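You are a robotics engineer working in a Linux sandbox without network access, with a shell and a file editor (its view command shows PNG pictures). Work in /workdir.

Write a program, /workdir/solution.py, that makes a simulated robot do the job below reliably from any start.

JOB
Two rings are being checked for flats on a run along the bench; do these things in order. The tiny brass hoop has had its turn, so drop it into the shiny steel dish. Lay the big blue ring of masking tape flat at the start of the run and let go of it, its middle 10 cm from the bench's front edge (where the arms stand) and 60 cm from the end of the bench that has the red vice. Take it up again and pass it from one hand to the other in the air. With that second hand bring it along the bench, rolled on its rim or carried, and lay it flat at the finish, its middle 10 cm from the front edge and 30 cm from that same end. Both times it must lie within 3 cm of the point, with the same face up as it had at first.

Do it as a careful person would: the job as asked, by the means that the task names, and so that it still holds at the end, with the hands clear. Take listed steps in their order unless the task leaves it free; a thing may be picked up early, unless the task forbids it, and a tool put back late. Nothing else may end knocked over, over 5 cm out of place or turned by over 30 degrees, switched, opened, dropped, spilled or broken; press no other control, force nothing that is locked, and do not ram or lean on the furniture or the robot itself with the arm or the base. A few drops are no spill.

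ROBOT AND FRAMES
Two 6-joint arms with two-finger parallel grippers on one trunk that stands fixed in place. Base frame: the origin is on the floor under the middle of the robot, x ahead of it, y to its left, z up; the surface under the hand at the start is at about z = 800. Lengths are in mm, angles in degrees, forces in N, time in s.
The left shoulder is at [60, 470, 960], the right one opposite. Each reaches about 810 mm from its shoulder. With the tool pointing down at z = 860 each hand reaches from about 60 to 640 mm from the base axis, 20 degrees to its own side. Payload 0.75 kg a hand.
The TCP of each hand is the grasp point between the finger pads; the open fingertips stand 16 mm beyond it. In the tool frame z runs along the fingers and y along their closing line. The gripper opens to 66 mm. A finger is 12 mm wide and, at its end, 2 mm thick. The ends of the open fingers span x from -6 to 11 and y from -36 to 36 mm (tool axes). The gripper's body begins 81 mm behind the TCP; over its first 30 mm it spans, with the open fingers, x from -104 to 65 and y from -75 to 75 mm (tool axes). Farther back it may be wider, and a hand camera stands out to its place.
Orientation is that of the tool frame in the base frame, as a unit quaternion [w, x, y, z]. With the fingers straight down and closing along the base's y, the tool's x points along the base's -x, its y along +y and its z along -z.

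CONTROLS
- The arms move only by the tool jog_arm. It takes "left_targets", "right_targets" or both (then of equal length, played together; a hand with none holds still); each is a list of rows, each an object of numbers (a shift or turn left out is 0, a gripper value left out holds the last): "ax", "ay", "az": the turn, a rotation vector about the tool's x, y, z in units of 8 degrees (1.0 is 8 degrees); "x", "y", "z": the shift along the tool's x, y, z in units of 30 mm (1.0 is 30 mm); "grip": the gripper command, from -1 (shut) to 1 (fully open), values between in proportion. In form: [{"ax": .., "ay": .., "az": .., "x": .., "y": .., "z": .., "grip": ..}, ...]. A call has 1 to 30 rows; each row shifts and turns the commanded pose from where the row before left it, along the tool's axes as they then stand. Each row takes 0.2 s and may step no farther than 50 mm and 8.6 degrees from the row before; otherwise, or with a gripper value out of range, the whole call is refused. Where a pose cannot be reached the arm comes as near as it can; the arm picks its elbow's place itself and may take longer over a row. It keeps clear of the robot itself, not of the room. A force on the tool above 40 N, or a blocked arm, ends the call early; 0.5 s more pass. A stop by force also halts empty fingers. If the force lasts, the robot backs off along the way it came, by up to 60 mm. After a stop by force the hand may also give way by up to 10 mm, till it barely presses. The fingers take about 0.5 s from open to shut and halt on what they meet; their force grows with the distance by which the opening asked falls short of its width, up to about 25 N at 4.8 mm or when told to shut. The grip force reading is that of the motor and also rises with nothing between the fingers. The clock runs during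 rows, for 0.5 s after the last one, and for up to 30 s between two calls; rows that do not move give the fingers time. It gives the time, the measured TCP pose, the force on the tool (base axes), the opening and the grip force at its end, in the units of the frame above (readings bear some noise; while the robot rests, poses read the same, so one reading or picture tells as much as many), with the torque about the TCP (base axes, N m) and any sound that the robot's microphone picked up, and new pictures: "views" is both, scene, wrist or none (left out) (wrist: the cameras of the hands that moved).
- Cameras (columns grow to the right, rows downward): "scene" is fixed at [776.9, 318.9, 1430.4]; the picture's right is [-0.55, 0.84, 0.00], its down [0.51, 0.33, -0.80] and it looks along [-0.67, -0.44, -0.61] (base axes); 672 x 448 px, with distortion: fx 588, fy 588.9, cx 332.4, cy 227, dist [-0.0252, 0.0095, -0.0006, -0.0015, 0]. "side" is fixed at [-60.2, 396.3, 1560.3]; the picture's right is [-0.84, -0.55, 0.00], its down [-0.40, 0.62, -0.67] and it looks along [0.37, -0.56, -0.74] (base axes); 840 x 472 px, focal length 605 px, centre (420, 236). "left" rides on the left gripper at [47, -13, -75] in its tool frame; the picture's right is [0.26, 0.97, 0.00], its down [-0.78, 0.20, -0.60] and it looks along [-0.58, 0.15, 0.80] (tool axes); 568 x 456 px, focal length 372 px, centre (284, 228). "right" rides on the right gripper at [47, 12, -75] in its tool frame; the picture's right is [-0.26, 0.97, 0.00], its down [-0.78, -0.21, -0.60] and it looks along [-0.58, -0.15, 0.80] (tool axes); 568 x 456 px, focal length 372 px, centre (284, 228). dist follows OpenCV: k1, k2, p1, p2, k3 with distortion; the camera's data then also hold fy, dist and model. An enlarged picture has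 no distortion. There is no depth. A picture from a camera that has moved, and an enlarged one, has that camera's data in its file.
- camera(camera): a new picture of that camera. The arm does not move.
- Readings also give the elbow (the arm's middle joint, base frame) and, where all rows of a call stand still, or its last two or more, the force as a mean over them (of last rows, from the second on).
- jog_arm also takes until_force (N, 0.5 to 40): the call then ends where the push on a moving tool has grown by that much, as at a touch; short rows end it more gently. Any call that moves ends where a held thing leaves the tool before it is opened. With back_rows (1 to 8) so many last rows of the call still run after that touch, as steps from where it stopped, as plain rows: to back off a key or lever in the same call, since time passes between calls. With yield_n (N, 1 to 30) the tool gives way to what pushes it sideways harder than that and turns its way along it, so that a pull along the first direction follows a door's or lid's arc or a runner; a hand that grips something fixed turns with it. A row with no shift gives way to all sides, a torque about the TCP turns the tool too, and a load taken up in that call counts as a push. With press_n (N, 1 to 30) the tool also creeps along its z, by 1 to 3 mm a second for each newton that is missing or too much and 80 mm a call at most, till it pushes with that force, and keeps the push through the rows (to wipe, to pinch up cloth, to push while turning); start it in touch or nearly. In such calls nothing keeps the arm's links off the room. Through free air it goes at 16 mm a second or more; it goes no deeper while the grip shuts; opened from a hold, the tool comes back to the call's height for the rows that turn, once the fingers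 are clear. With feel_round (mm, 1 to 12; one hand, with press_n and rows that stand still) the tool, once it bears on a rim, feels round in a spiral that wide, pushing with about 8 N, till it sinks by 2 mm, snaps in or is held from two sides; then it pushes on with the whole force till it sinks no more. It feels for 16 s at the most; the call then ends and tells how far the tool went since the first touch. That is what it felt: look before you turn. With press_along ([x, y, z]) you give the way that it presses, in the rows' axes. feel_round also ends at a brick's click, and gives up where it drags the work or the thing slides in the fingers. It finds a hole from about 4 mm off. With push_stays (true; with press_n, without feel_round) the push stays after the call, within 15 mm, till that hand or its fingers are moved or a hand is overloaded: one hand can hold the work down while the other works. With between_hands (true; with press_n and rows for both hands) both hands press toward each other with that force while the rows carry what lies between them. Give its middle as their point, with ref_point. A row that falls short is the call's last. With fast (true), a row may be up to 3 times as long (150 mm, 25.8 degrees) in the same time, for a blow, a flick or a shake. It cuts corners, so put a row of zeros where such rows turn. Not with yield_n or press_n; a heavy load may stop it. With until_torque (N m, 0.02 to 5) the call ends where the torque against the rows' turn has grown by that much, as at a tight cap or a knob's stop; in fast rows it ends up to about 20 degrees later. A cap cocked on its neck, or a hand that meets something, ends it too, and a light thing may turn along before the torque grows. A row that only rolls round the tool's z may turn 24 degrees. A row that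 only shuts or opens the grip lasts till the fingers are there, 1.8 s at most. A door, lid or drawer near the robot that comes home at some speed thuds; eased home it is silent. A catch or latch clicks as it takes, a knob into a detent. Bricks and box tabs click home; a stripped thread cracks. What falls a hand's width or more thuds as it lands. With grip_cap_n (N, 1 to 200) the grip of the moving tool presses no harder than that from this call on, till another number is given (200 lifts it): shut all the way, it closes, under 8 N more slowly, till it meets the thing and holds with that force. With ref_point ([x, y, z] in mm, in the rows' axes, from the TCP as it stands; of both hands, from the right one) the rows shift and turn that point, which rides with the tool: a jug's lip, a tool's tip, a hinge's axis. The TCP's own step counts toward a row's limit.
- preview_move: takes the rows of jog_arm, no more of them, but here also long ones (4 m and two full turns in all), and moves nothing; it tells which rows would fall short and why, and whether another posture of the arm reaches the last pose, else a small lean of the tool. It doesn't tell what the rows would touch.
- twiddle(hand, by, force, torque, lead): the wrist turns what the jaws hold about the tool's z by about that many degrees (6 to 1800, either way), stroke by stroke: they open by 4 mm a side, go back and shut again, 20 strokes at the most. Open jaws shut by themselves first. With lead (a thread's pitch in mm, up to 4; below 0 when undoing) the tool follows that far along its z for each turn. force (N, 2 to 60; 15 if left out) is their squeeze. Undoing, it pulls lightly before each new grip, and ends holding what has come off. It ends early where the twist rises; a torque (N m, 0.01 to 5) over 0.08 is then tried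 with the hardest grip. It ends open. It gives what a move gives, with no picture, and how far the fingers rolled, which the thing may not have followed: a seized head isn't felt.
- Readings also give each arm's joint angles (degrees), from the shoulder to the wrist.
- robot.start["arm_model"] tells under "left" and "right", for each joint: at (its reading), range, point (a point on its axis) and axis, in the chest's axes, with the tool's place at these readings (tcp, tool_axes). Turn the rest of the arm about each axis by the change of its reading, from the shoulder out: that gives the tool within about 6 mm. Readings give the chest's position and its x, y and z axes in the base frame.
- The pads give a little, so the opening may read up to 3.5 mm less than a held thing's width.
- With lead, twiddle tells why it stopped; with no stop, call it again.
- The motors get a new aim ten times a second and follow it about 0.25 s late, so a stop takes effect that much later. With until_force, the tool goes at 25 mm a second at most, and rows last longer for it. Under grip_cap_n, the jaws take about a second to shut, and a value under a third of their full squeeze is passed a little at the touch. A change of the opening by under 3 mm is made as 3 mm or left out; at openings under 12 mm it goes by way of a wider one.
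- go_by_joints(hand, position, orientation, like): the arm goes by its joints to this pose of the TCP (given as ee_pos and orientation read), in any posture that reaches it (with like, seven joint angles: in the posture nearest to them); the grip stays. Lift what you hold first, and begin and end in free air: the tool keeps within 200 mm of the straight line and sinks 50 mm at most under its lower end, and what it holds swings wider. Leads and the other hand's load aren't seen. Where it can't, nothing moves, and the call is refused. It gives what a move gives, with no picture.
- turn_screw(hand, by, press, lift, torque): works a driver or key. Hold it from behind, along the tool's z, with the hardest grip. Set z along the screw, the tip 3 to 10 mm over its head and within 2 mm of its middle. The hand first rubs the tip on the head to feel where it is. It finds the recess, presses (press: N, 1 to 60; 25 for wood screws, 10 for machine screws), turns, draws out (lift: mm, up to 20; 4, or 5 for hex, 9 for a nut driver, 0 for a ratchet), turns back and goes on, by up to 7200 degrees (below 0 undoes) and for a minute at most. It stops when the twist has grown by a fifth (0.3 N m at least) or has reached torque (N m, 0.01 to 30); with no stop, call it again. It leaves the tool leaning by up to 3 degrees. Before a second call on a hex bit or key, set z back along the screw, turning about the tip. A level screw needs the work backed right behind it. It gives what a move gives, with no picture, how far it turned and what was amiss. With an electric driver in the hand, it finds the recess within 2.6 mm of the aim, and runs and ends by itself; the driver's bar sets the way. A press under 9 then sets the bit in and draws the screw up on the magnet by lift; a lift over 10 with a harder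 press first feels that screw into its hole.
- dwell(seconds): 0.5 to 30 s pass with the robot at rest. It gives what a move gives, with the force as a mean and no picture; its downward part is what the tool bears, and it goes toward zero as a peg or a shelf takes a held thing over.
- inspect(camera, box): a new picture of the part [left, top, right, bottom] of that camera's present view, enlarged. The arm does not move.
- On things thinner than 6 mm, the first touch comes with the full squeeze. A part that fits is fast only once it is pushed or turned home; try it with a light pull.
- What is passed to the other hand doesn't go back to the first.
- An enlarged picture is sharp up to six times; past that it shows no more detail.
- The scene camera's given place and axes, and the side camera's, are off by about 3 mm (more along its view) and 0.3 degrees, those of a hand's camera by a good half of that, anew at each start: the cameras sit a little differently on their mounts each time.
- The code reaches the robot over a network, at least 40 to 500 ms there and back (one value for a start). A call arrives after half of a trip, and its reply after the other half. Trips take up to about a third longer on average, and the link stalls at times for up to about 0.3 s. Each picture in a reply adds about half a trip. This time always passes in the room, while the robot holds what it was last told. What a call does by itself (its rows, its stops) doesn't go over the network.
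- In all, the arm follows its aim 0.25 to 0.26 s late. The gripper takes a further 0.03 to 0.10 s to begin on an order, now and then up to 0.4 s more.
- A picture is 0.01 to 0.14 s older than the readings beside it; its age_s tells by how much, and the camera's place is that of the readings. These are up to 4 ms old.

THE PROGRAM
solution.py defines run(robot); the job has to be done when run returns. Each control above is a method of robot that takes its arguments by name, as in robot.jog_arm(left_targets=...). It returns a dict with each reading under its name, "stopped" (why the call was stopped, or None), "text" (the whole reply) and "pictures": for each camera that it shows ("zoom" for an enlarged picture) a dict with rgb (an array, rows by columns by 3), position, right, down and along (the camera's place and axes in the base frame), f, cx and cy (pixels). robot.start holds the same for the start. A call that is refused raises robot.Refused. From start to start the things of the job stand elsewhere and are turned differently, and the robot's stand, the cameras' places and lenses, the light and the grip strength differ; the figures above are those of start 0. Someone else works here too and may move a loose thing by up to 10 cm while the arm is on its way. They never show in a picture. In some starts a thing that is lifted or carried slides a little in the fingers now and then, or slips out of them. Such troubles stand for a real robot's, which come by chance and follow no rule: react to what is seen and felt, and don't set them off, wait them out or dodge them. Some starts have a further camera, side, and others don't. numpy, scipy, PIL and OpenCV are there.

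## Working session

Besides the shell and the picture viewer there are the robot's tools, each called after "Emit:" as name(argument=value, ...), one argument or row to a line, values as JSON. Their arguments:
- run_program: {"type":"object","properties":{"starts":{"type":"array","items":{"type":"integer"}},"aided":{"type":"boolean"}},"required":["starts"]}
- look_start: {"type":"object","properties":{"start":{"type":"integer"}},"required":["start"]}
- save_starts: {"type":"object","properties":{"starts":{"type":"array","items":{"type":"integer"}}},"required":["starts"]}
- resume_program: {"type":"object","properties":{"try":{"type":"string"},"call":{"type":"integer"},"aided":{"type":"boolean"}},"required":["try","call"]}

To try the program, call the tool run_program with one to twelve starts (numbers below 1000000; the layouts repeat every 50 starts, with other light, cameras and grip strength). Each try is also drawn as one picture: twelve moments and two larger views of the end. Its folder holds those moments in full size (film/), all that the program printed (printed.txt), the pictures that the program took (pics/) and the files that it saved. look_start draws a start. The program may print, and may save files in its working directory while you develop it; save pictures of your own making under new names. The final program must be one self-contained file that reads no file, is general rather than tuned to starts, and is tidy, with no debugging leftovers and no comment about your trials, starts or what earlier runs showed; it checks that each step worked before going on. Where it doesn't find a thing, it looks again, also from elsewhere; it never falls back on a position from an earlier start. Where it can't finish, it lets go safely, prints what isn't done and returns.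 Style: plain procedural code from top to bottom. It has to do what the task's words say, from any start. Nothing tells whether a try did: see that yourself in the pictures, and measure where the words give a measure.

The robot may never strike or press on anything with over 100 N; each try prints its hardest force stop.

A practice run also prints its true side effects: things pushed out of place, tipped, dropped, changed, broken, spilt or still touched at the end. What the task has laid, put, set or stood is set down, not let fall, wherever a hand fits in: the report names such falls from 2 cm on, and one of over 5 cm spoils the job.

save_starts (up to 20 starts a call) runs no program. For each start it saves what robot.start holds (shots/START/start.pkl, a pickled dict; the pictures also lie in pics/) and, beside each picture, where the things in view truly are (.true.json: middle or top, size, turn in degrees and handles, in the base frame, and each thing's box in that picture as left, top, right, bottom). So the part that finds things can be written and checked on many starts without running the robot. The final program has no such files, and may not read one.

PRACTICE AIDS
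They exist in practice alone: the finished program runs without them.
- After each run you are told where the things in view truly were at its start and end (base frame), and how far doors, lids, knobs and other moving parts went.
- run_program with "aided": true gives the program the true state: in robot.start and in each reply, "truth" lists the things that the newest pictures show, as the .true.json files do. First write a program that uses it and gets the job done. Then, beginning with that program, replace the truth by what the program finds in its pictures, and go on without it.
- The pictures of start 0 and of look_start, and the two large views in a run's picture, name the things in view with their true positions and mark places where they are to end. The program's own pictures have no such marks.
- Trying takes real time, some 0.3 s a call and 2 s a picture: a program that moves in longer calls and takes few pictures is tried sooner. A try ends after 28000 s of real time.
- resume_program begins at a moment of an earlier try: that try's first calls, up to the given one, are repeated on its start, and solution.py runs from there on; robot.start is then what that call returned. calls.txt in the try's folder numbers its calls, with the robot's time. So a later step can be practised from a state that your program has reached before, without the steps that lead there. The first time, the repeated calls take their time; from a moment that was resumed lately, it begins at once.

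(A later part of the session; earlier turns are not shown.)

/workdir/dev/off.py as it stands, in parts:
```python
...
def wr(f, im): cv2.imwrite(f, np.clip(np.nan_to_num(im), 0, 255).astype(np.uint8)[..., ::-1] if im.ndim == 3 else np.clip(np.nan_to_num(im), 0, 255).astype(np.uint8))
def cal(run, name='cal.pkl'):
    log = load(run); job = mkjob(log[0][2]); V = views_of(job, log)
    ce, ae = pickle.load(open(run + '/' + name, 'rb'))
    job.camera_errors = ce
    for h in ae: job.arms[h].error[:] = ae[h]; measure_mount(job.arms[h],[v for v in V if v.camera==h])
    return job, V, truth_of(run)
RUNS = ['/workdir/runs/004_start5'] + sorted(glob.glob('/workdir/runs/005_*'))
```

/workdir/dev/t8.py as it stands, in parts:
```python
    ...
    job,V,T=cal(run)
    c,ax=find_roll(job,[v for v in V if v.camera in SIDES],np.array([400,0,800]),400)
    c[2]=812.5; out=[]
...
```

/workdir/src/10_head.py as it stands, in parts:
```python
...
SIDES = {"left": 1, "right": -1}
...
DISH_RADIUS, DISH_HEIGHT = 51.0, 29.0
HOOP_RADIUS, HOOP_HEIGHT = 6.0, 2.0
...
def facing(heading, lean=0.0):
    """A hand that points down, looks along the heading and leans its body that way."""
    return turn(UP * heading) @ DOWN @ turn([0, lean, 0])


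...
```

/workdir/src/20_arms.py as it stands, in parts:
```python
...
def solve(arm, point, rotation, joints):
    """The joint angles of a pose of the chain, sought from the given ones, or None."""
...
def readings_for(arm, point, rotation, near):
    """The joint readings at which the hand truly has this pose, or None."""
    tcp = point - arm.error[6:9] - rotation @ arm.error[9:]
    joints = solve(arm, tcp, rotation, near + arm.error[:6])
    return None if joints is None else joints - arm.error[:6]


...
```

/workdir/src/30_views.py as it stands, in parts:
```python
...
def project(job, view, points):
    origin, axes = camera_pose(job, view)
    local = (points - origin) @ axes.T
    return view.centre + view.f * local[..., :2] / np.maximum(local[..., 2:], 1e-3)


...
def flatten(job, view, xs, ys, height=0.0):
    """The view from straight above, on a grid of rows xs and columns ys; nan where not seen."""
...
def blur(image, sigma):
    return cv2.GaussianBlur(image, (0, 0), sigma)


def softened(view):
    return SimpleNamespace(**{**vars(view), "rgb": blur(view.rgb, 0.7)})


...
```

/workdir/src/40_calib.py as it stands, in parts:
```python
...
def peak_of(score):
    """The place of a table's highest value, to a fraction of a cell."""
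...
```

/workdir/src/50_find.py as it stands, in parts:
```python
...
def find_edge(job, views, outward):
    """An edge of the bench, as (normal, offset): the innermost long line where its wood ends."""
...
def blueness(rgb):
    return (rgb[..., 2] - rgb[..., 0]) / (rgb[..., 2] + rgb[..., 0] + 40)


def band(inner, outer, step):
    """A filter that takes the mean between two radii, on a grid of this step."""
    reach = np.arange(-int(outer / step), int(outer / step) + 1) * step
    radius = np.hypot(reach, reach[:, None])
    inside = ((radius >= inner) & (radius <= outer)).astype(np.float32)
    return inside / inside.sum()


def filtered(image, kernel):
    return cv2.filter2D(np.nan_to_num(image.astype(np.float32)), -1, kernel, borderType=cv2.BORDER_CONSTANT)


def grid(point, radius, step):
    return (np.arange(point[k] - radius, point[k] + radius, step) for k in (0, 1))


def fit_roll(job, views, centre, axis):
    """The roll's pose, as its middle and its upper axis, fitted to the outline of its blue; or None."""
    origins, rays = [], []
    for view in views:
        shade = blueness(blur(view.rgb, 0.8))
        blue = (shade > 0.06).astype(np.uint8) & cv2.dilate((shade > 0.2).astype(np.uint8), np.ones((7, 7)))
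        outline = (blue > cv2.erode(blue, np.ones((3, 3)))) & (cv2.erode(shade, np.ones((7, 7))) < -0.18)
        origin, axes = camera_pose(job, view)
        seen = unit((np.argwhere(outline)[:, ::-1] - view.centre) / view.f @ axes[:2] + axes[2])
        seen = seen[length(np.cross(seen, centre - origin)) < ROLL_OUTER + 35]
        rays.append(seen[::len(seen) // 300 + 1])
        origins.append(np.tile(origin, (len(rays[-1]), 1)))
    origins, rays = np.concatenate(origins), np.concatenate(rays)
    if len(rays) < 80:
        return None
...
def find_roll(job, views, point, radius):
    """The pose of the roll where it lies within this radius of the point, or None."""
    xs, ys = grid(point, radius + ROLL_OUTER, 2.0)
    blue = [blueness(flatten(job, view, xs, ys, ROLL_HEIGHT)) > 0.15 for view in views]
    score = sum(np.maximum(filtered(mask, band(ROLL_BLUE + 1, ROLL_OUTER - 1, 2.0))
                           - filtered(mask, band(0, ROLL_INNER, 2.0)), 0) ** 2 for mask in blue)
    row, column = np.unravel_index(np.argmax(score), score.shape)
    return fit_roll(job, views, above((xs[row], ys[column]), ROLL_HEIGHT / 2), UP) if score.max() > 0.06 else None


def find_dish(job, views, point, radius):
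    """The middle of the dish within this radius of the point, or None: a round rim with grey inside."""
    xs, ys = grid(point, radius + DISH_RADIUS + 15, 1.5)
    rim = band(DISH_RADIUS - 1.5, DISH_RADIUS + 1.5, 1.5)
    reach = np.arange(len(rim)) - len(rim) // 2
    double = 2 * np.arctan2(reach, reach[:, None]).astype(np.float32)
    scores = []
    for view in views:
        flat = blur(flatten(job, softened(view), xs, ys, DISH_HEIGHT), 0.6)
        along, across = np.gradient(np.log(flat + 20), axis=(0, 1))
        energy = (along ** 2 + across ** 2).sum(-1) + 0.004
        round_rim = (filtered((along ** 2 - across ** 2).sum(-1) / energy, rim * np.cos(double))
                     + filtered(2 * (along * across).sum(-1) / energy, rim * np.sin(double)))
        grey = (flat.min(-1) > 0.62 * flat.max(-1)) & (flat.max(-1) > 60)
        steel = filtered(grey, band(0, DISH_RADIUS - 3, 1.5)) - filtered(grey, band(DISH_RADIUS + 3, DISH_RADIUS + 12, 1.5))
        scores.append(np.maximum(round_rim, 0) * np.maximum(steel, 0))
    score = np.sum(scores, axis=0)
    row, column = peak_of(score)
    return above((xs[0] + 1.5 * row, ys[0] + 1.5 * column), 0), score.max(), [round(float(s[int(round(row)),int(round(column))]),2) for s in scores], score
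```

View /workdir/v/a.png

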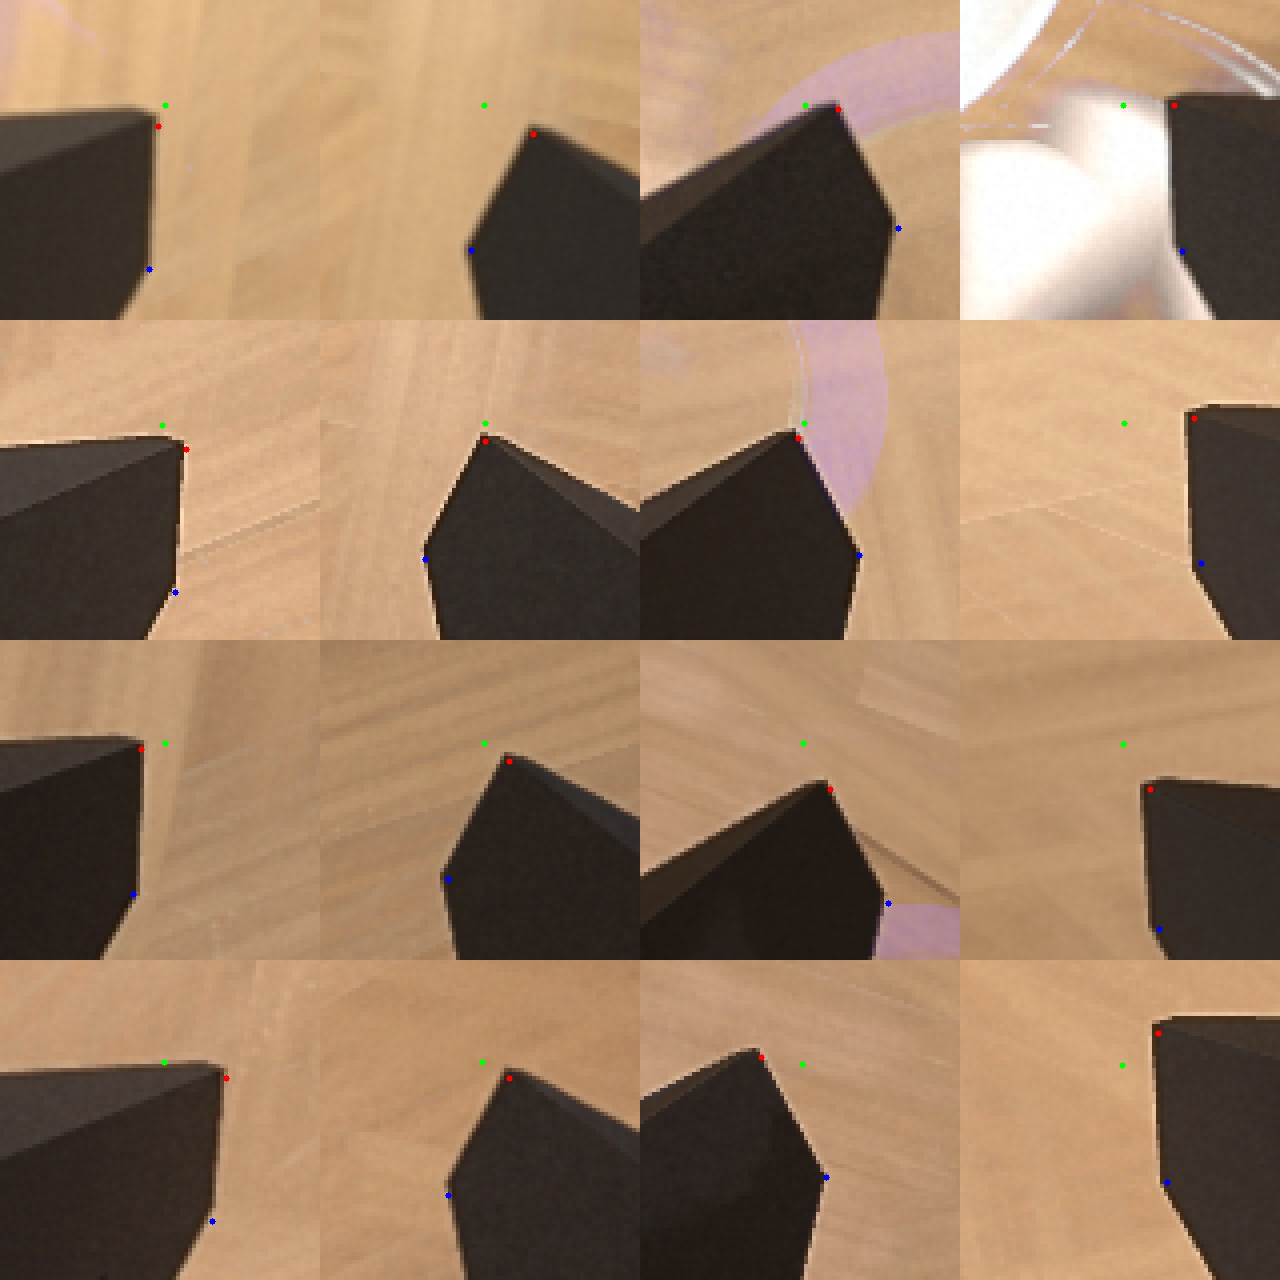

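```bash
cd /workdir && cat > dev/sub.py <<'EOF'
def sub(f,a,b):
    s=open(f).read(); assert s.count(a)==1,(f,s.count(a),a); open(f,'w').write(s.replace(a,b))
def between(f,a,b,new):
    s=open(f).read(); i=s.index(a); j=s.index(b,i) if b else len(s); open(f,'w').write(s[:i]+new+s[j:])
EOF
python - <<'EOF'
exec(open('dev/sub.py').read())
for f,ind in (('src/50_find.py',''),('dev/t8.py','    ')):
    sub(f,"(shade > 0.06).astype","(shade > 0).astype")
    sub(f,"outline = (blue > cv2.erode(blue, np.ones((3, 3)))) & (cv2.erode(shade, np.ones((7, 7))) < -0.18)","outline = (cv2.morphologyEx(blue, cv2.MORPH_GRADIENT, np.ones((3, 3))) > 0) & (blur(np.minimum(shade + 0.18, 0), 2) < -0.01)")
sub('dev/t8.py',"[v for v in V if v.camera in SIDES]","[v for v in V if v.camera not in SIDES]")
EOF
python dev/t8.py
```

```text
4_start5 [ 0.   0.7 55.6 40.5  0.5] [-0.1  0.  56.  41.   0.2] [ 0.   0.2 56.  39.9  0.3]
5_start0 [-0.3 -0.  56.4 41.   0.2] [ 0.2 -0.2 56.5 39.4  0.2] [ 0.  -0.  56.6 39.7  0.3]
start108 [-0.1 -0.  56.1 41.   0.3] [-0.3  0.1 56.2 41.   0.2] [ 0.   0.1 56.2 39.1  0.3]
start112 [-0.2 -0.3 56.  39.8  0.3] [-0.2  0.1 56.2 40.3  0.2] [ 0.2 -0.3 55.9 40.3  0.4]
_start14 [-0.1 -0.2 56.3 41.   0.2] [ 0.4 -0.3 56.6 41.   0.1] [ 0.  -0.2 55.6 41.8  0.7]
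_start17 [ 0.1  0.  56.2 41.   0.3] [ 0.  -0.2 56.  41.   0.2] [ 0.3 -0.2 56.4 39.5  0.3]
_start18 [ 0.1 -0.2 55.7 40.4  0.3] [ 0.1 -0.2 55.8 40.4  0.2] [-0.1 -0.6 55.5 41.9  0.3]
5_start3 [ 0.  -0.1 56.4 39.5  0.3] [ -0.2  -0.2  55.9 -28.4   0.3] [ 0.3  0.  56.4 39.4  0.4]
_start52 [-0.4 -0.  56.5 41.   0.3] [-0.5  0.3 56.4 41.   0.2] [-0.2  0.4 56.5 39.2  0.3]
_start56 [-0.1 -0.2 56.2 41.   0.2] [ 0.6 -0.4 56.8 41.   0.2] [ 0.5 -0.4 56.2 40.   0.4]
_start59 [-0.8  0.2 56.5 41.   0.2] [-0.4  0.5 56.5 41.   0.2] [-0.2  0.1 56.5 39.3  0.4]
_start69 [-0.   0.1 56.1 40.4  0.2] [ 0.1 -0.1 56.2 40.2  0.3] [ 0.4 -0.5 56.4 40.2  0.5]
5_start7 [-0.1  0.5 56.4 41.   0.2] [ 0.3  0.2 56.4 41.   0.2] [ 0.3  0.3 56.2 39.6  0.3]
```

View /workdir/v/a.png

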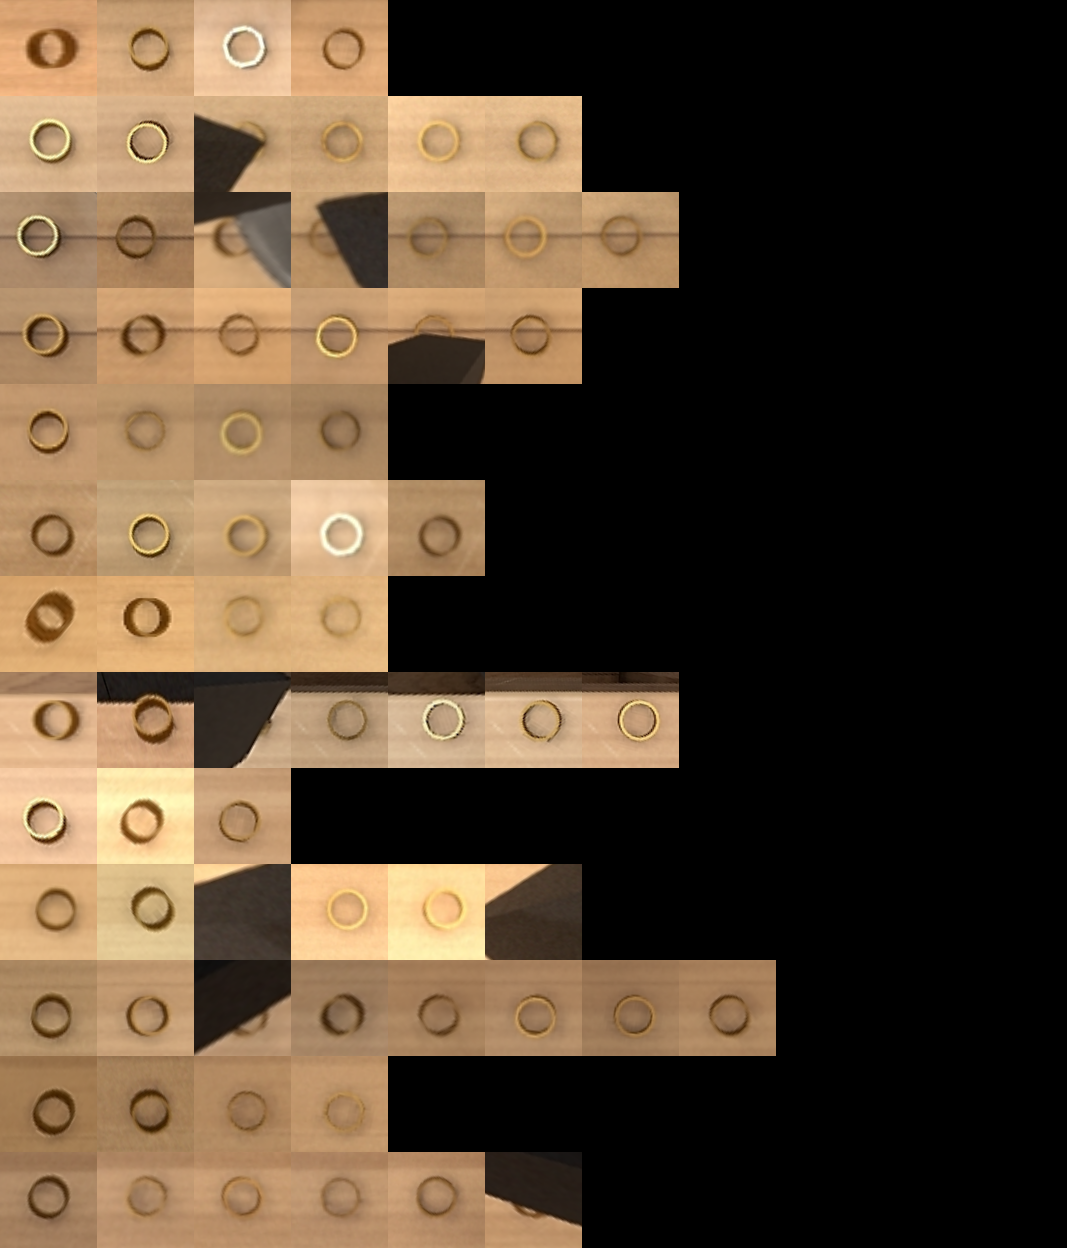

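```bash
cd /workdir && cat > dev/t9.py <<'EOF'
exec(open('/workdir/dev/off.py').read())
ims=[]
for run in [RUNS[k] for k in (1,4,7,8)]:
    job,V,T=cal(run); row=[]
    for cam in ('scene','side','right'):
        W=[v for v in V if v.camera==cam]
        view=max(W,key=lambda v:(blueness(v.rgb)>.2).sum())
        shade = blueness(blur(view.rgb, 0.8))
        blue = (shade > 0).astype(np.uint8) & cv2.dilate((shade > 0.2).astype(np.uint8), np.ones((7, 7)))
        outline = (cv2.morphologyEx(blue, cv2.MORPH_GRADIENT, np.ones((3, 3))) > 0) & (blur(np.minimum(shade + 0.18, 0), 2) < -0.01)
        im=view.rgb.copy(); im[outline]=(255,0,0)
        c=project(job,view,T['masking tape']).astype(int)
        im=np.pad(im,((200,200),(200,200),(0,0)))[c[1]+50:c[1]+350,c[0]+30:c[0]+370]; row.append(im)
    ims.append(np.hstack(row))
wr('v/a.png',np.vstack(ims))
EOF
python dev/t9.py
```

```text
Traceback (most recent call last):
  File "/workdir/dev/t9.py", line 14, in <module>
    ims.append(np.hstack(row))
               ~~~~~~~~~^^^^^
ValueError: all the input array dimensions except for the concatenation axis must match exactly, but along dimension 0, the array at index 0 has size 300 and the array at index 1 has size 253
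```

View /workdir/v/a.png

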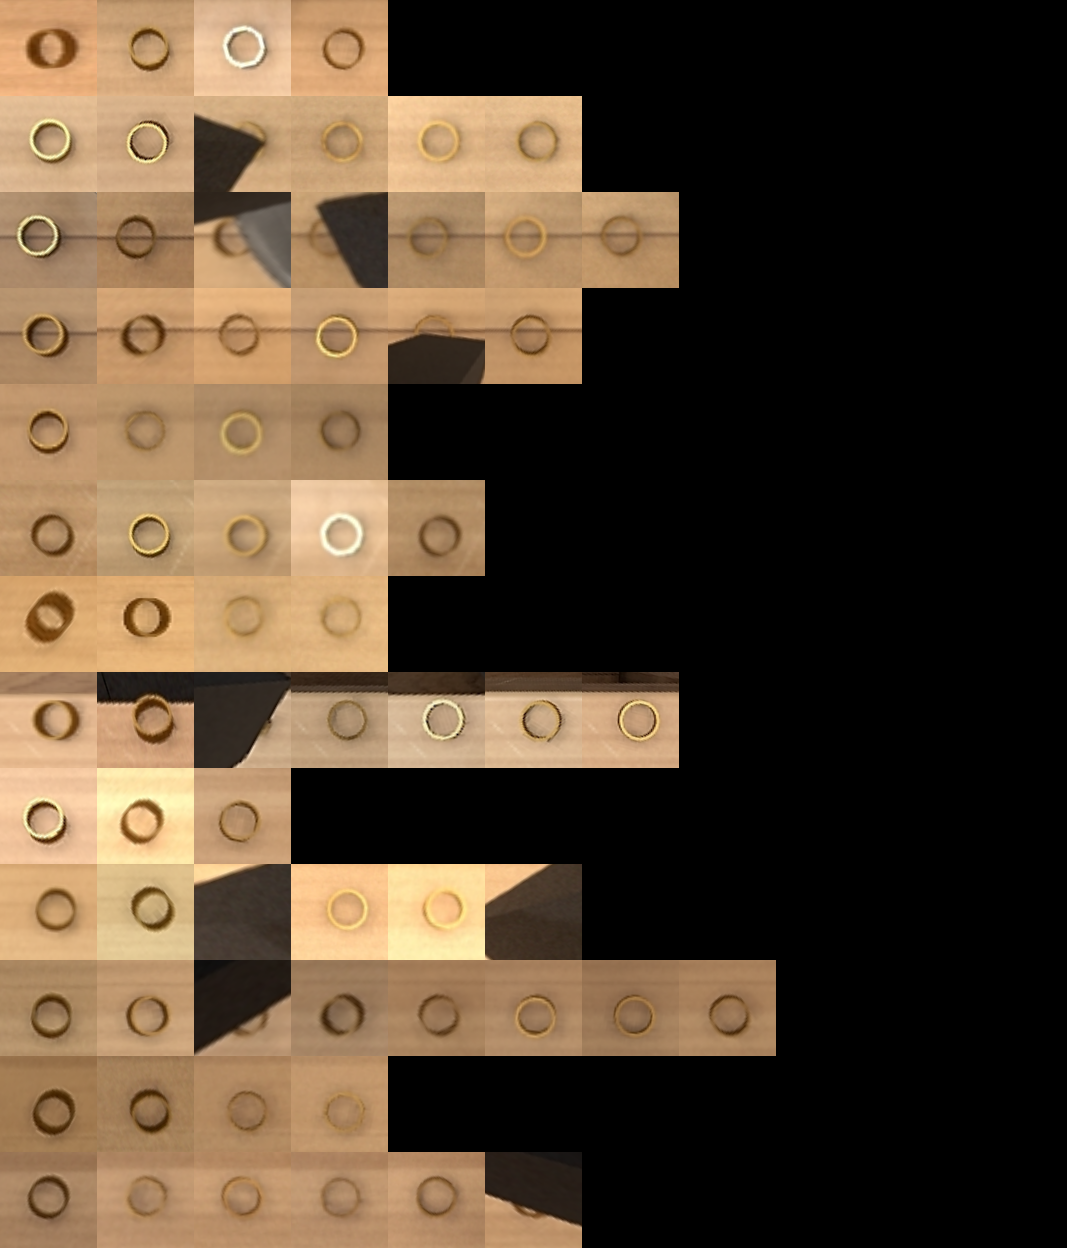

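```bash
cd /workdir && sed -i 's/im=np.pad.*; row.append(im)/im=cv2.getRectSubPix(im,(330,250),(float(c[0]),float(c[1]))); row.append(im)/' dev/t9.py && python dev/t9.py && echo ok
```

```text
ok
```

View /workdir/v/a.png

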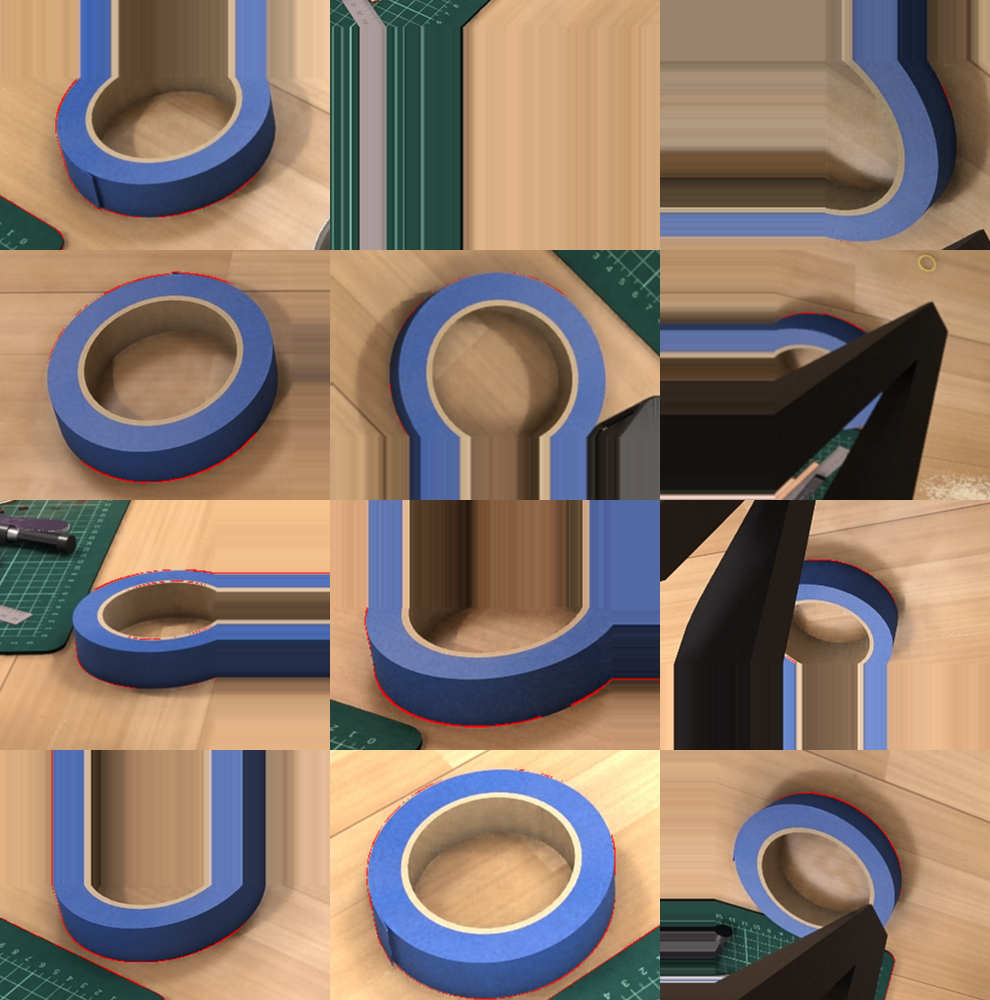

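```bash
cd /workdir && python - <<'EOF'
exec(open('dev/sub.py').read())
for f in ('src/50_find.py','dev/t8.py'):
    sub(f,"(blur(np.minimum(shade + 0.18, 0), 2) < -0.01)","(cv2.dilate(blur(view.rgb[..., 0] - view.rgb[..., 2], 0.8), np.ones((5, 5))) > 25)")
    sub(f,"(shade > 0.2)","(shade > 0.15)")
between('src/50_find.py','def find_dish',None,'''def roundness(flat, inner, outer, step, faint):
    """For each place, how far the edges between two radii run round it; fainter edges count less."""
    ring = band(inner, outer, step)
    reach = np.arange(len(ring), dtype=np.float32) - len(ring) // 2
    double = 2 * np.arctan2(reach, reach[:, None])
    along, across = np.gradient(np.log(flat + 20), axis=(0, 1))
    energy = blur((along ** 2 + across ** 2).sum(-1), 1.0) + faint ** 2
    return (filtered((along ** 2 - across ** 2).sum(-1) / energy, ring * np.cos(double))
            + filtered(2 * (along * across).sum(-1) / energy, ring * np.sin(double)))


def dish_score(job, view, xs, ys):
    """How much each place looks like the middle of a round rim with grey inside."""
    step = xs[1] - xs[0]
    flat = blur(flatten(job, softened(view), xs, ys, DISH_HEIGHT), 0.6)
    grey = (flat.min(-1) > 0.62 * flat.max(-1)) & (flat.max(-1) > 60)
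    steel = filtered(grey, band(0, DISH_RADIUS - 3, step)) - filtered(grey, band(DISH_RADIUS + 3, DISH_RADIUS + 12, step))
    return np.maximum(roundness(flat, DISH_RADIUS - 2, DISH_RADIUS + 1.5, step, 0.06), 0) * np.maximum(steel, 0)


def hoop_score(job, view, xs, ys):
    """How much each place looks like the middle of a small ring."""
    flat = blur(flatten(job, softened(view), xs, ys, HOOP_HEIGHT), 0.6)
    return np.maximum(roundness(flat, HOOP_RADIUS - 1.8, HOOP_RADIUS + 1.8, xs[1] - xs[0], 0.03) - 0.3, 0)
''')
EOF
python dev/t8.py
cat > dev/t10.py <<'EOF'
exec(open('/workdir/dev/off.py').read())
cv2.setNumThreads(1)
for run in RUNS[int(sys.argv[1])::2]:
    job,V,T=cal(run); t=time.time()
    fr=T['bench front strip'][0]-130
    xs,ys=np.arange(fr-15,fr+300,.6),np.arange(-480,480,.6)
    d=np.hypot(xs[:,None]-T['mast hoop'][0],ys-T['mast hoop'][1]); tot=0; out=[]; mx=0
    for v in V:
        s=hoop_score(job,v,xs,ys); tot=tot+s; mx=np.maximum(mx,s)
        if s.max()>.1:
            f=np.where(d>8,s,0); r,c=np.unravel_index(f.argmax(),f.shape)
            out.append('%s%.2f/%.2f'%(v.camera[:2],s[d<8].max(),f.max())+('(%d,%d)'%(xs[r]-fr,ys[c]) if f.max()>.2 else ''))
    print(run[-8:],'SUM %.2f/%.2f'%(tot[d<8].max(),tot[d>8].max()),*out,'%.0fs'%(time.time()-t))
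EOF
python dev/t10.py 0 > v/t1a.txt & python dev/t10.py 1 > v/t1b.txt; wait; cat v/t1a.txt v/t1b.txt
```

```text
4_start5 [-0.   0.  55.1 41.2  0.7] [-0.1 -0.1 55.7 41.   0.3] [-0.2 -0.1 55.5 41.1  0.5]
4_start5 SUM 1.98/0.22 sc0.00/0.22(250,-37) sc0.48/0.00 si0.56/0.00 le0.59/0.00 ri0.00/0.13 ri0.61/0.03 2s
start108 SUM 2.03/0.22 sc0.49/0.00 si0.15/0.04 si0.50/0.07 si0.00/0.12 si0.00/0.10 le0.00/0.14 le0.20/0.21(128,3) ri0.00/0.12 ri0.27/0.10 ri0.31/0.00 ri0.39/0.00 2s
_start14 SUM 1.84/0.17 sc0.49/0.00 sc0.22/0.09 sc0.00/0.10 si0.00/0.13 si0.50/0.08 le0.00/0.17 ri0.48/0.02 ri0.55/0.12 3s
_start18 SUM 2.15/0.69 sc0.00/0.36(95,43) sc0.45/0.34(95,44) sc0.00/0.13 si0.00/0.25(163,49) si0.62/0.00 le0.00/0.13 le0.00/0.11 ri0.37/0.12 ri0.46/0.14 ri0.51/0.03 2s
_start52 SUM 1.82/0.13 sc0.42/0.00 si0.63/0.00 si0.00/0.13 le0.00/0.11 ri0.51/0.06 ri0.57/0.00 2s
_start59 SUM 3.20/0.28 sc0.66/0.03 sc0.00/0.23(276,313) si0.00/0.13 si0.60/0.16 si0.22/0.01 le0.53/0.20 ri0.54/0.07 ri0.43/0.15 ri0.46/0.00 ri0.59/0.08 3s
5_start7 SUM 2.99/0.34 sc0.67/0.00 sc0.00/0.16 sc0.00/0.19 si0.20/0.00 si0.45/0.00 le0.46/0.11 le0.50/0.01 le0.48/0.00 le0.62/0.12 ri0.00/0.16 ri0.00/0.15 3s
5_start0 SUM 2.05/0.14 sc0.47/0.00 si0.46/0.00 le0.36/0.02 le0.36/0.00 le0.57/0.11 ri0.00/0.14 ri0.00/0.13 2s
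start112 SUM 2.29/0.19 sc0.44/0.00 si0.37/0.05 si0.27/0.13 si0.00/0.14 le0.52/0.07 ri0.48/0.09 ri0.52/0.08 ri0.41/0.19 3s
_start17 SUM 2.92/0.24 sc0.67/0.00 si0.46/0.00 le0.43/0.09 le0.64/0.01 le0.56/0.07 ri0.12/0.06 ri0.00/0.24(160,-54) ri0.60/0.00 2s
5_start3 SUM 2.76/0.15 sc0.00/0.15 sc0.56/0.10 si0.50/0.03 le0.00/0.12 le0.58/0.00 le0.42/0.00 le0.56/0.04 ri0.51/0.05 2s
_start56 SUM 2.01/0.21 sc0.63/0.00 sc0.00/0.11 sc0.00/0.17 si0.63/0.00 le0.45/0.00 le0.00/0.12 ri0.00/0.11 ri0.38/0.21(207,-47) ri0.37/0.03 2s
_start69 SUM 2.73/0.34 sc0.63/0.30(25,-12) sc0.64/0.00 sc0.00/0.11 si0.61/0.03 si0.60/0.00 le0.00/0.12 ri0.51/0.01 ri0.00/0.34(118,-79) ri0.34/0.00 ri0.29/0.18 3sTraceback (most recent call last):
  File "/workdir/dev/t8.py", line 6, in <module>
    c,ax=find_roll(job,[v for v in V if v.camera not in SIDES],np.array([400,0,800]),400)
    ^^^^
TypeError: cannot unpack non-iterable NoneType object
```

```bash
cd /workdir && python - <<'EOF'
exec(open('dev/sub.py').read())
sub('src/50_find.py',"    return (rgb[..., 2] - rgb[..., 0]) / (rgb[..., 2] + rgb[..., 0] + 40)","    rest = rgb[..., :2].max(-1)\n    return (rgb[..., 2] - rest) / (rgb[..., 2] + rest + 40)")
for f in ('src/50_find.py','dev/t8.py'):
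    sub(f,"(shade > 0.15)","(shade > 0.08)")
sub('src/50_find.py',"ROLL_HEIGHT)) > 0.15","ROLL_HEIGHT)) > 0.08")
EOF
python dev/t8.py
cat > dev/t5.py <<'EOF'
exec(open('/workdir/dev/off.py').read())
cv2.setNumThreads(1)
for run in RUNS[int(sys.argv[1])::2]:
    job,V,T=cal(run); t=time.time()
    L=[v for v in V if v.camera=='left'];R=[v for v in V if v.camera=='right']
    f=find_edge(job,[L[2],L[4],R[2]],180); e=find_edge(job,[L[4]],90)
    st=T['bench front strip']
    corner=np.linalg.solve([f[0][:2],e[0][:2]],[f[1],e[1]])
    off=corner-[st[0]-130,st[1]+950]
    mid=np.array([400,0,800])
    out=[]
    for name,W in (('scene',[v for v in V if v.camera=='scene']),('side',[v for v in V if v.camera=='side']),('wrist',L+R),('all',V)):
        t=time.time();r=find_roll(job,W,mid,400)
        out.append(None if r is None else np.r_[r[0]-T['masking tape']-[*off,.5],np.degrees(r[1][:2])])
    print(run[-8:],off,'roll',*out)
    xs,ys=grid(mid,360,1.5); d=np.hypot(xs[:,None]-T['steel parts dish'][0],ys-T['steel parts dish'][1]); out=[]; tot=0
    for v in V:
        s=dish_score(job,v,xs,ys); tot=tot+s
        if s.max()>.12: out.append('%s%.2f/%.2f'%(v.camera[:2],s[d<7].max(),s[d>12].max()))
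    r,c=peak_of(tot)
    print('    dish',np.array([xs[0]+1.5*r,ys[0]+1.5*c])-T['steel parts dish'][:2]-off,'%.2f/%.2f'%(tot.max(),tot[d>12].max()),*out)
EOF
python dev/t5.py 0 > v/t1a.txt & python dev/t5.py 1 > v/t1b.txt; wait; cat v/t1a.txt v/t1b.txt
```

```text
4_start5 [-0.   0.  55.  41.2  0.7] [-0.1 -0.1 55.7 41.   0.3] [-0.2 -0.1 55.5 41.1  0.5]
5_start0 [-0.2 -0.1 55.9 40.9  0.4] [-0.  -0.2 55.8 40.9  0.5] [-0.1 -0.2 55.9 41.   0.4]
start108 [ 0.   0.  55.8 41.   0.4] [-0.   0.1 55.8 41.   0.3] [ 0.1 -0.1 55.6 41.1  0.5]
start112 [-0.1 -0.3 55.7 41.1  0.4] [-0.1 -0.1 55.9 41.   0.3] [ 0.2 -0.4 55.5 41.3  0.5]
_start14 [-0.2  0.1 55.9 41.   0.4] [-0.   0.  55.8 41.   0.4] [-0.3  0.2 54.9 41.3  0.8]
_start17 [ 0.1  0.1 55.8 40.9  0.4] [-0.1 -0.  55.8 41.   0.3] [ 0.1 -0.2 55.6 41.   0.5]
_start18 [-0.  -0.2 55.6 41.1  0.4] [ 0.1 -0.2 55.7 41.1  0.3] [-0.1 -0.4 55.1 41.1  0.6]
5_start3 [-0.  -0.  55.5 40.7  0.7] [-0.   0.  55.6 41.1  0.4] [ 0.   0.3 55.4 40.6  0.8]
_start52 [-0.  -0.1 55.9 40.9  0.4] [-0.1  0.  56.  40.8  0.3] [-0.1  0.2 55.7 40.9  0.5]
_start56 [-0.1 -0.1 55.9 41.1  0.3] [ 0.2  0.  56.  40.9  0.4] [ 0.1 -0.1 55.5 41.3  0.5]
_start59 [-0.3  0.1 56.1 41.1  0.3] [-0.1  0.2 56.1 41.1  0.3] [ 0.  -0.2 55.7 41.2  0.7]
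_start69 [-0.1  0.2 55.9 41.1  0.3] [ 0.2  0.1 55.8 41.1  0.4] [ 0.1 -0.2 55.6 41.3  0.7]
5_start7 [-0.1 -0.  56.  40.9  0.4] [ 0.1 -0.1 55.8 41.   0.4] [ 0.1 -0.1 55.6 41.1  0.6]
4_start5 [ 1.  -0.7] roll [ 1.6 -8.5 -4.1 -0.1  0.1] [-2.6  1.1 -2.1  0.  -0.2] [-1.1  1.8  0.   0.2 -0.2] [-1.   1.9 -0.  -0.1 -0.3]
    dish [-1.3  3. ] 3.69/1.28 sc0.62/0.18 si0.66/0.28 le0.16/0.23 le0.46/0.34 le0.43/0.18 ri0.67/0.26 ri0.38/0.19 ri0.62/0.26
start108 [-0.7 -3.8] roll [-1.3 -0.9 -1.9  0.   0.1] [-2.   0.9 -2.1  0.4  0. ] [-0.5  0.4 -0.1 -0.  -0.3] [-0.6  0.6  0.   0.  -0.3]
    dish [ 1.  -0.1] 1.51/0.55 sc0.21/0.20 si0.77/0.23 le0.21/0.12 ri0.14/0.10 ri0.15/0.11 ri0.09/0.12
_start14 [ 0.3 -0.8] roll [-2.3 -0.2 -1.5  0.2 -0.1] [-0.4 -0.2 -1.9 -0.4  1.1] [ 0.2 -1.6  0.4 -1.6  1.4] [-0.9  0.1  0.4 -0.4  0.3]
    dish [-1.2  1.6] 3.71/1.07 sc0.75/0.24 si0.76/0.31 le0.39/0.21 le0.60/0.16 ri0.64/0.24 ri0.52/0.22 ri0.31/0.15
_start18 [-3.3 -2.1] roll [-1.7  4.8 -1.6  0.  -0. ] [ 1.5  5.1 -1.9  0.1 -0.1] [ 1.6  2.2 -0.6 -0.6 -0.5] [ 1.1  2.9 -0.  -0.1  0.1]
    dish [-0.6  3.3] 4.32/1.51 sc0.28/0.12 sc0.65/0.12 si0.73/0.22 si0.00/0.13 le0.25/0.14 le0.65/0.27 ri0.66/0.38 ri0.66/0.29 ri0.13/0.12 ri0.67/0.39
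_start52 [ 4.1 -0.6] roll [-3.7 -2.1 -1.1  0.   0.1] [-3.3 -0.8 -0.5 -0.1 -0.1] [-2.9 -0.9  0.1 -0.2 -0.4] [-2.9 -1.   0.  -0.1 -0.2]
    dish [-5.2 -0.2] 3.36/1.06 sc0.00/0.13 sc0.01/0.16 si0.24/0.09 si0.14/0.16 le0.35/0.19 le0.49/0.32 le0.38/0.17 ri0.72/0.27 ri0.74/0.25 ri0.62/0.28
_start59 [4.3 1.9] roll [-1.6 -1.7  0.7  0.2 -0.2] [-2.  -2.8  1.8 -0.2  0.3] [-1.7 -2.  -0.1 -0.1 -0.2] [-1.9 -1.7  0.2  0.  -0.2]
    dish [-3.4 -1.7] 3.31/0.91 sc0.81/0.32 si0.38/0.17 si0.24/0.12 le0.31/0.12 le0.22/0.20 le0.26/0.08 ri0.63/0.17 ri0.56/0.30 ri0.38/0.17
5_start7 [ 1.1 -1.7] roll [-3.   1.7 -0.7  0.2 -0.7] [-1.5  0.8 -1.2 -0.2 -0. ] [-2.4  1.6  0.1  0.2 -0.1] [-2.5  1.6  0.1  0.1 -0.2]
    dish [-3.9  2. ] 3.42/1.24 sc0.59/0.23 si0.52/0.24 le0.58/0.23 le0.65/0.40 ri0.55/0.23 ri0.01/0.15 ri0.56/0.20
5_start0 [1.1 0.1] roll [-3.3 -0.7 -1.1 -0.2  0. ] [-1.2 -1.3 -1.9 -0.1 -0. ] [-2.5  0.2  0.1 -0.  -0.3] [-2.5  0.2  0.1 -0.1 -0.3]
    dish [-4.6  1.2] 2.37/0.81 sc0.03/0.14 si0.00/0.17 si0.00/0.14 le0.10/0.14 le0.45/0.25 ri0.64/0.21 ri0.46/0.21 ri0.66/0.23
start112 [ 2.3 -2.6] roll [-4.5 -2.2 -2.8 -0.1  0.1] [-3.2  1.6 -0.6  0.2 -0.3] [-2.5  1.2  0.  -0.2 -0.3] [-2.8  1.5  0.3 -0.1 -0.4]
    dish [-3.3  2.1] 3.81/1.10 sc0.14/0.08 sc0.35/0.14 si0.00/0.22 si0.66/0.26 si0.00/0.17 le0.68/0.21 le0.71/0.27 le0.29/0.13 ri0.61/0.22 ri0.59/0.21
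_start17 [3.2 0. ] roll [ 0.2  2.  -1.6 -0.1  0.1] [-2.5 -0.1 -2.4  0.1  0.3] [-1.2  1.   0.1 -0.  -0.3] [-1.2  1.1  0.2  0.1 -0.2]
    dish [-0.1  1.6] 2.62/0.83 sc0.51/0.15 sc0.10/0.13 si0.23/0.16 le0.00/0.12 le0.25/0.15 ri0.23/0.12 ri0.51/0.18 ri0.35/0.16 ri0.60/0.28
5_start3 [0.4 1.2] roll [-0.6 -2.9 -2.1  0.1 -0.1] [-5.2 -1.9 -3.3  0.2  0.2] [-0.9  0.9 -0.4  0.  -0.3] [-1.3  1.2 -0.   0.1 -0.3]
    dish [-1.2  1.3] 3.17/0.68 sc0.65/0.18 si0.82/0.26 le0.44/0.14 le0.15/0.14 le0.19/0.09 ri0.55/0.19 ri0.60/0.17
_start56 [0.9 2.3] roll [-3.1 -0.5 -1.1  0.3 -0.1] [-1.8 -0.2 -0.3  0.2 -0.1] [-2.1 -0.7 -0.1 -0.3 -0.3] [-2.3 -0.5  0.2  0.1 -0.2]
    dish [-4.2 -0.3] 4.13/1.40 sc0.80/0.27 sc0.00/0.21 si0.67/0.16 le0.37/0.25 le0.22/0.19 le0.60/0.28 ri0.61/0.19 ri0.59/0.25 ri0.69/0.23
_start69 [4.2 2.8] roll [-2.4 -1.1 -0.6  0.3 -0. ] [ 0.8 -0.7 -1.7 -0.1 -0.2] [-2.  -1.6  0.5 -0.1 -0.1] [-1.8 -1.6  0.3  0.1 -0. ]
    dish [-3.4 -1.6] 3.35/1.02 sc0.69/0.23 si0.66/0.24 le0.00/0.12 le0.16/0.08 ri0.33/0.13 ri0.69/0.23 ri0.39/0.17 ri0.65/0.26
```

```bash
cd /workdir
cat > dev/t11.py <<'EOF'
exec(open('/workdir/dev/off.py').read())
job,V,T=cal(RUNS[1])
for a in job.arms.values():
    a.error[:]=0; print(a.limits.tolist(), a.points[:2])
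a=job.arms['left']
for d in (200,250,300,450,550,580,590,600,605,610,615):
    P=np.array([60+d*.6,470-d*.8,860]); t=time.time()
    print(d,readings_for(a,P,facing(-53),np.array([53,30,60,0,70,0.])),readings_for(a,P,facing(-53,-35),np.array([53,30,60,0,70,0.])),readings_for(a,P,facing(90,35),np.array([53,30,60,0,70,143.])),'%.1f ms'%(1000*(time.time()-t)))
EOF
python dev/t11.py
```

```text
[[-175.0, 175.0], [-104.0, 70.0], [2.0, 178.0], [-175.0, 175.0], [-105.0, 126.0], [-175.0, 175.0]] [[ 60.1 470.1 912. ]
 [ 60.1 470.1 960. ]]
[[-175.0, 175.0], [-104.0, 70.0], [2.0, 178.0], [-175.0, 175.0], [-105.0, 126.0], [-175.0, 175.0]] [[  59.9 -469.9  911.9]
 [  59.9 -469.9  960. ]]
200 [ 53.2 -14.7 148.   -0.   46.8   0.1] [ 53.4 -34.7 171.   -1.5   8.7   1.7] [ 20.8 -21.7 163.9  57.7  39.4  64.2] 3.6 ms
250 [ 53.1  -5.5 138.5  -0.   47.    0.1] [ 53.3 -19.9 162.7  -3.5   2.3   3.7] [ 29.7 -12.  155.9  63.1  34.   66.3] 3.0 ms
300 [ 53.1   2.7 128.3  -0.   49.    0.1] [ 53.2  -9.7 153.5  -4.8   1.2   5. ] [ 34.9  -3.9 147.   64.   31.6  70.1] 2.9 ms
450 [53.1 26.3 92.2 -0.  61.6  0.1] [ 53.2  13.1 122.6  -0.7   9.3   0.8] [ 42.3  17.3 115.9  51.9  32.7  90.9] 2.6 ms
550 [53.1 46.  56.6 -0.  77.4  0.1] [53.2 27.6 98.1 -0.3 19.4  0.4] [ 44.6  32.   90.1  40.5  39.  106.7] 2.0 ms
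580 [53.1 55.4 38.7 -0.  85.9  0.1] [53.2 32.3 89.6 -0.3 23.2  0.3] [ 45.1  37.   80.9  37.2  42.  111.3] 2.1 ms
590 [53.1 60.3 29.2 -0.  90.5  0.1] [53.2 33.9 86.5 -0.2 24.6  0.3] [ 45.3  38.7  77.6  36.2  43.2 112.9] 1.9 ms
600 None [53.2 35.6 83.4 -0.2 26.   0.3] [ 45.4  40.6  74.1  35.1  44.4 114.4] 4.9 ms
605 None [53.2 36.5 81.8 -0.2 26.8  0.3] [ 45.5  41.6  72.3  34.6  45.1 115.2] 4.9 ms
610 None [53.2 37.4 80.2 -0.2 27.5  0.3] [ 45.6  42.5  70.5  34.1  45.8 115.9] 4.9 ms
615 None [53.2 38.3 78.5 -0.2 28.3  0.3] [ 45.6  43.6  68.5  33.6  46.5 116.7] 4.9 ms
```

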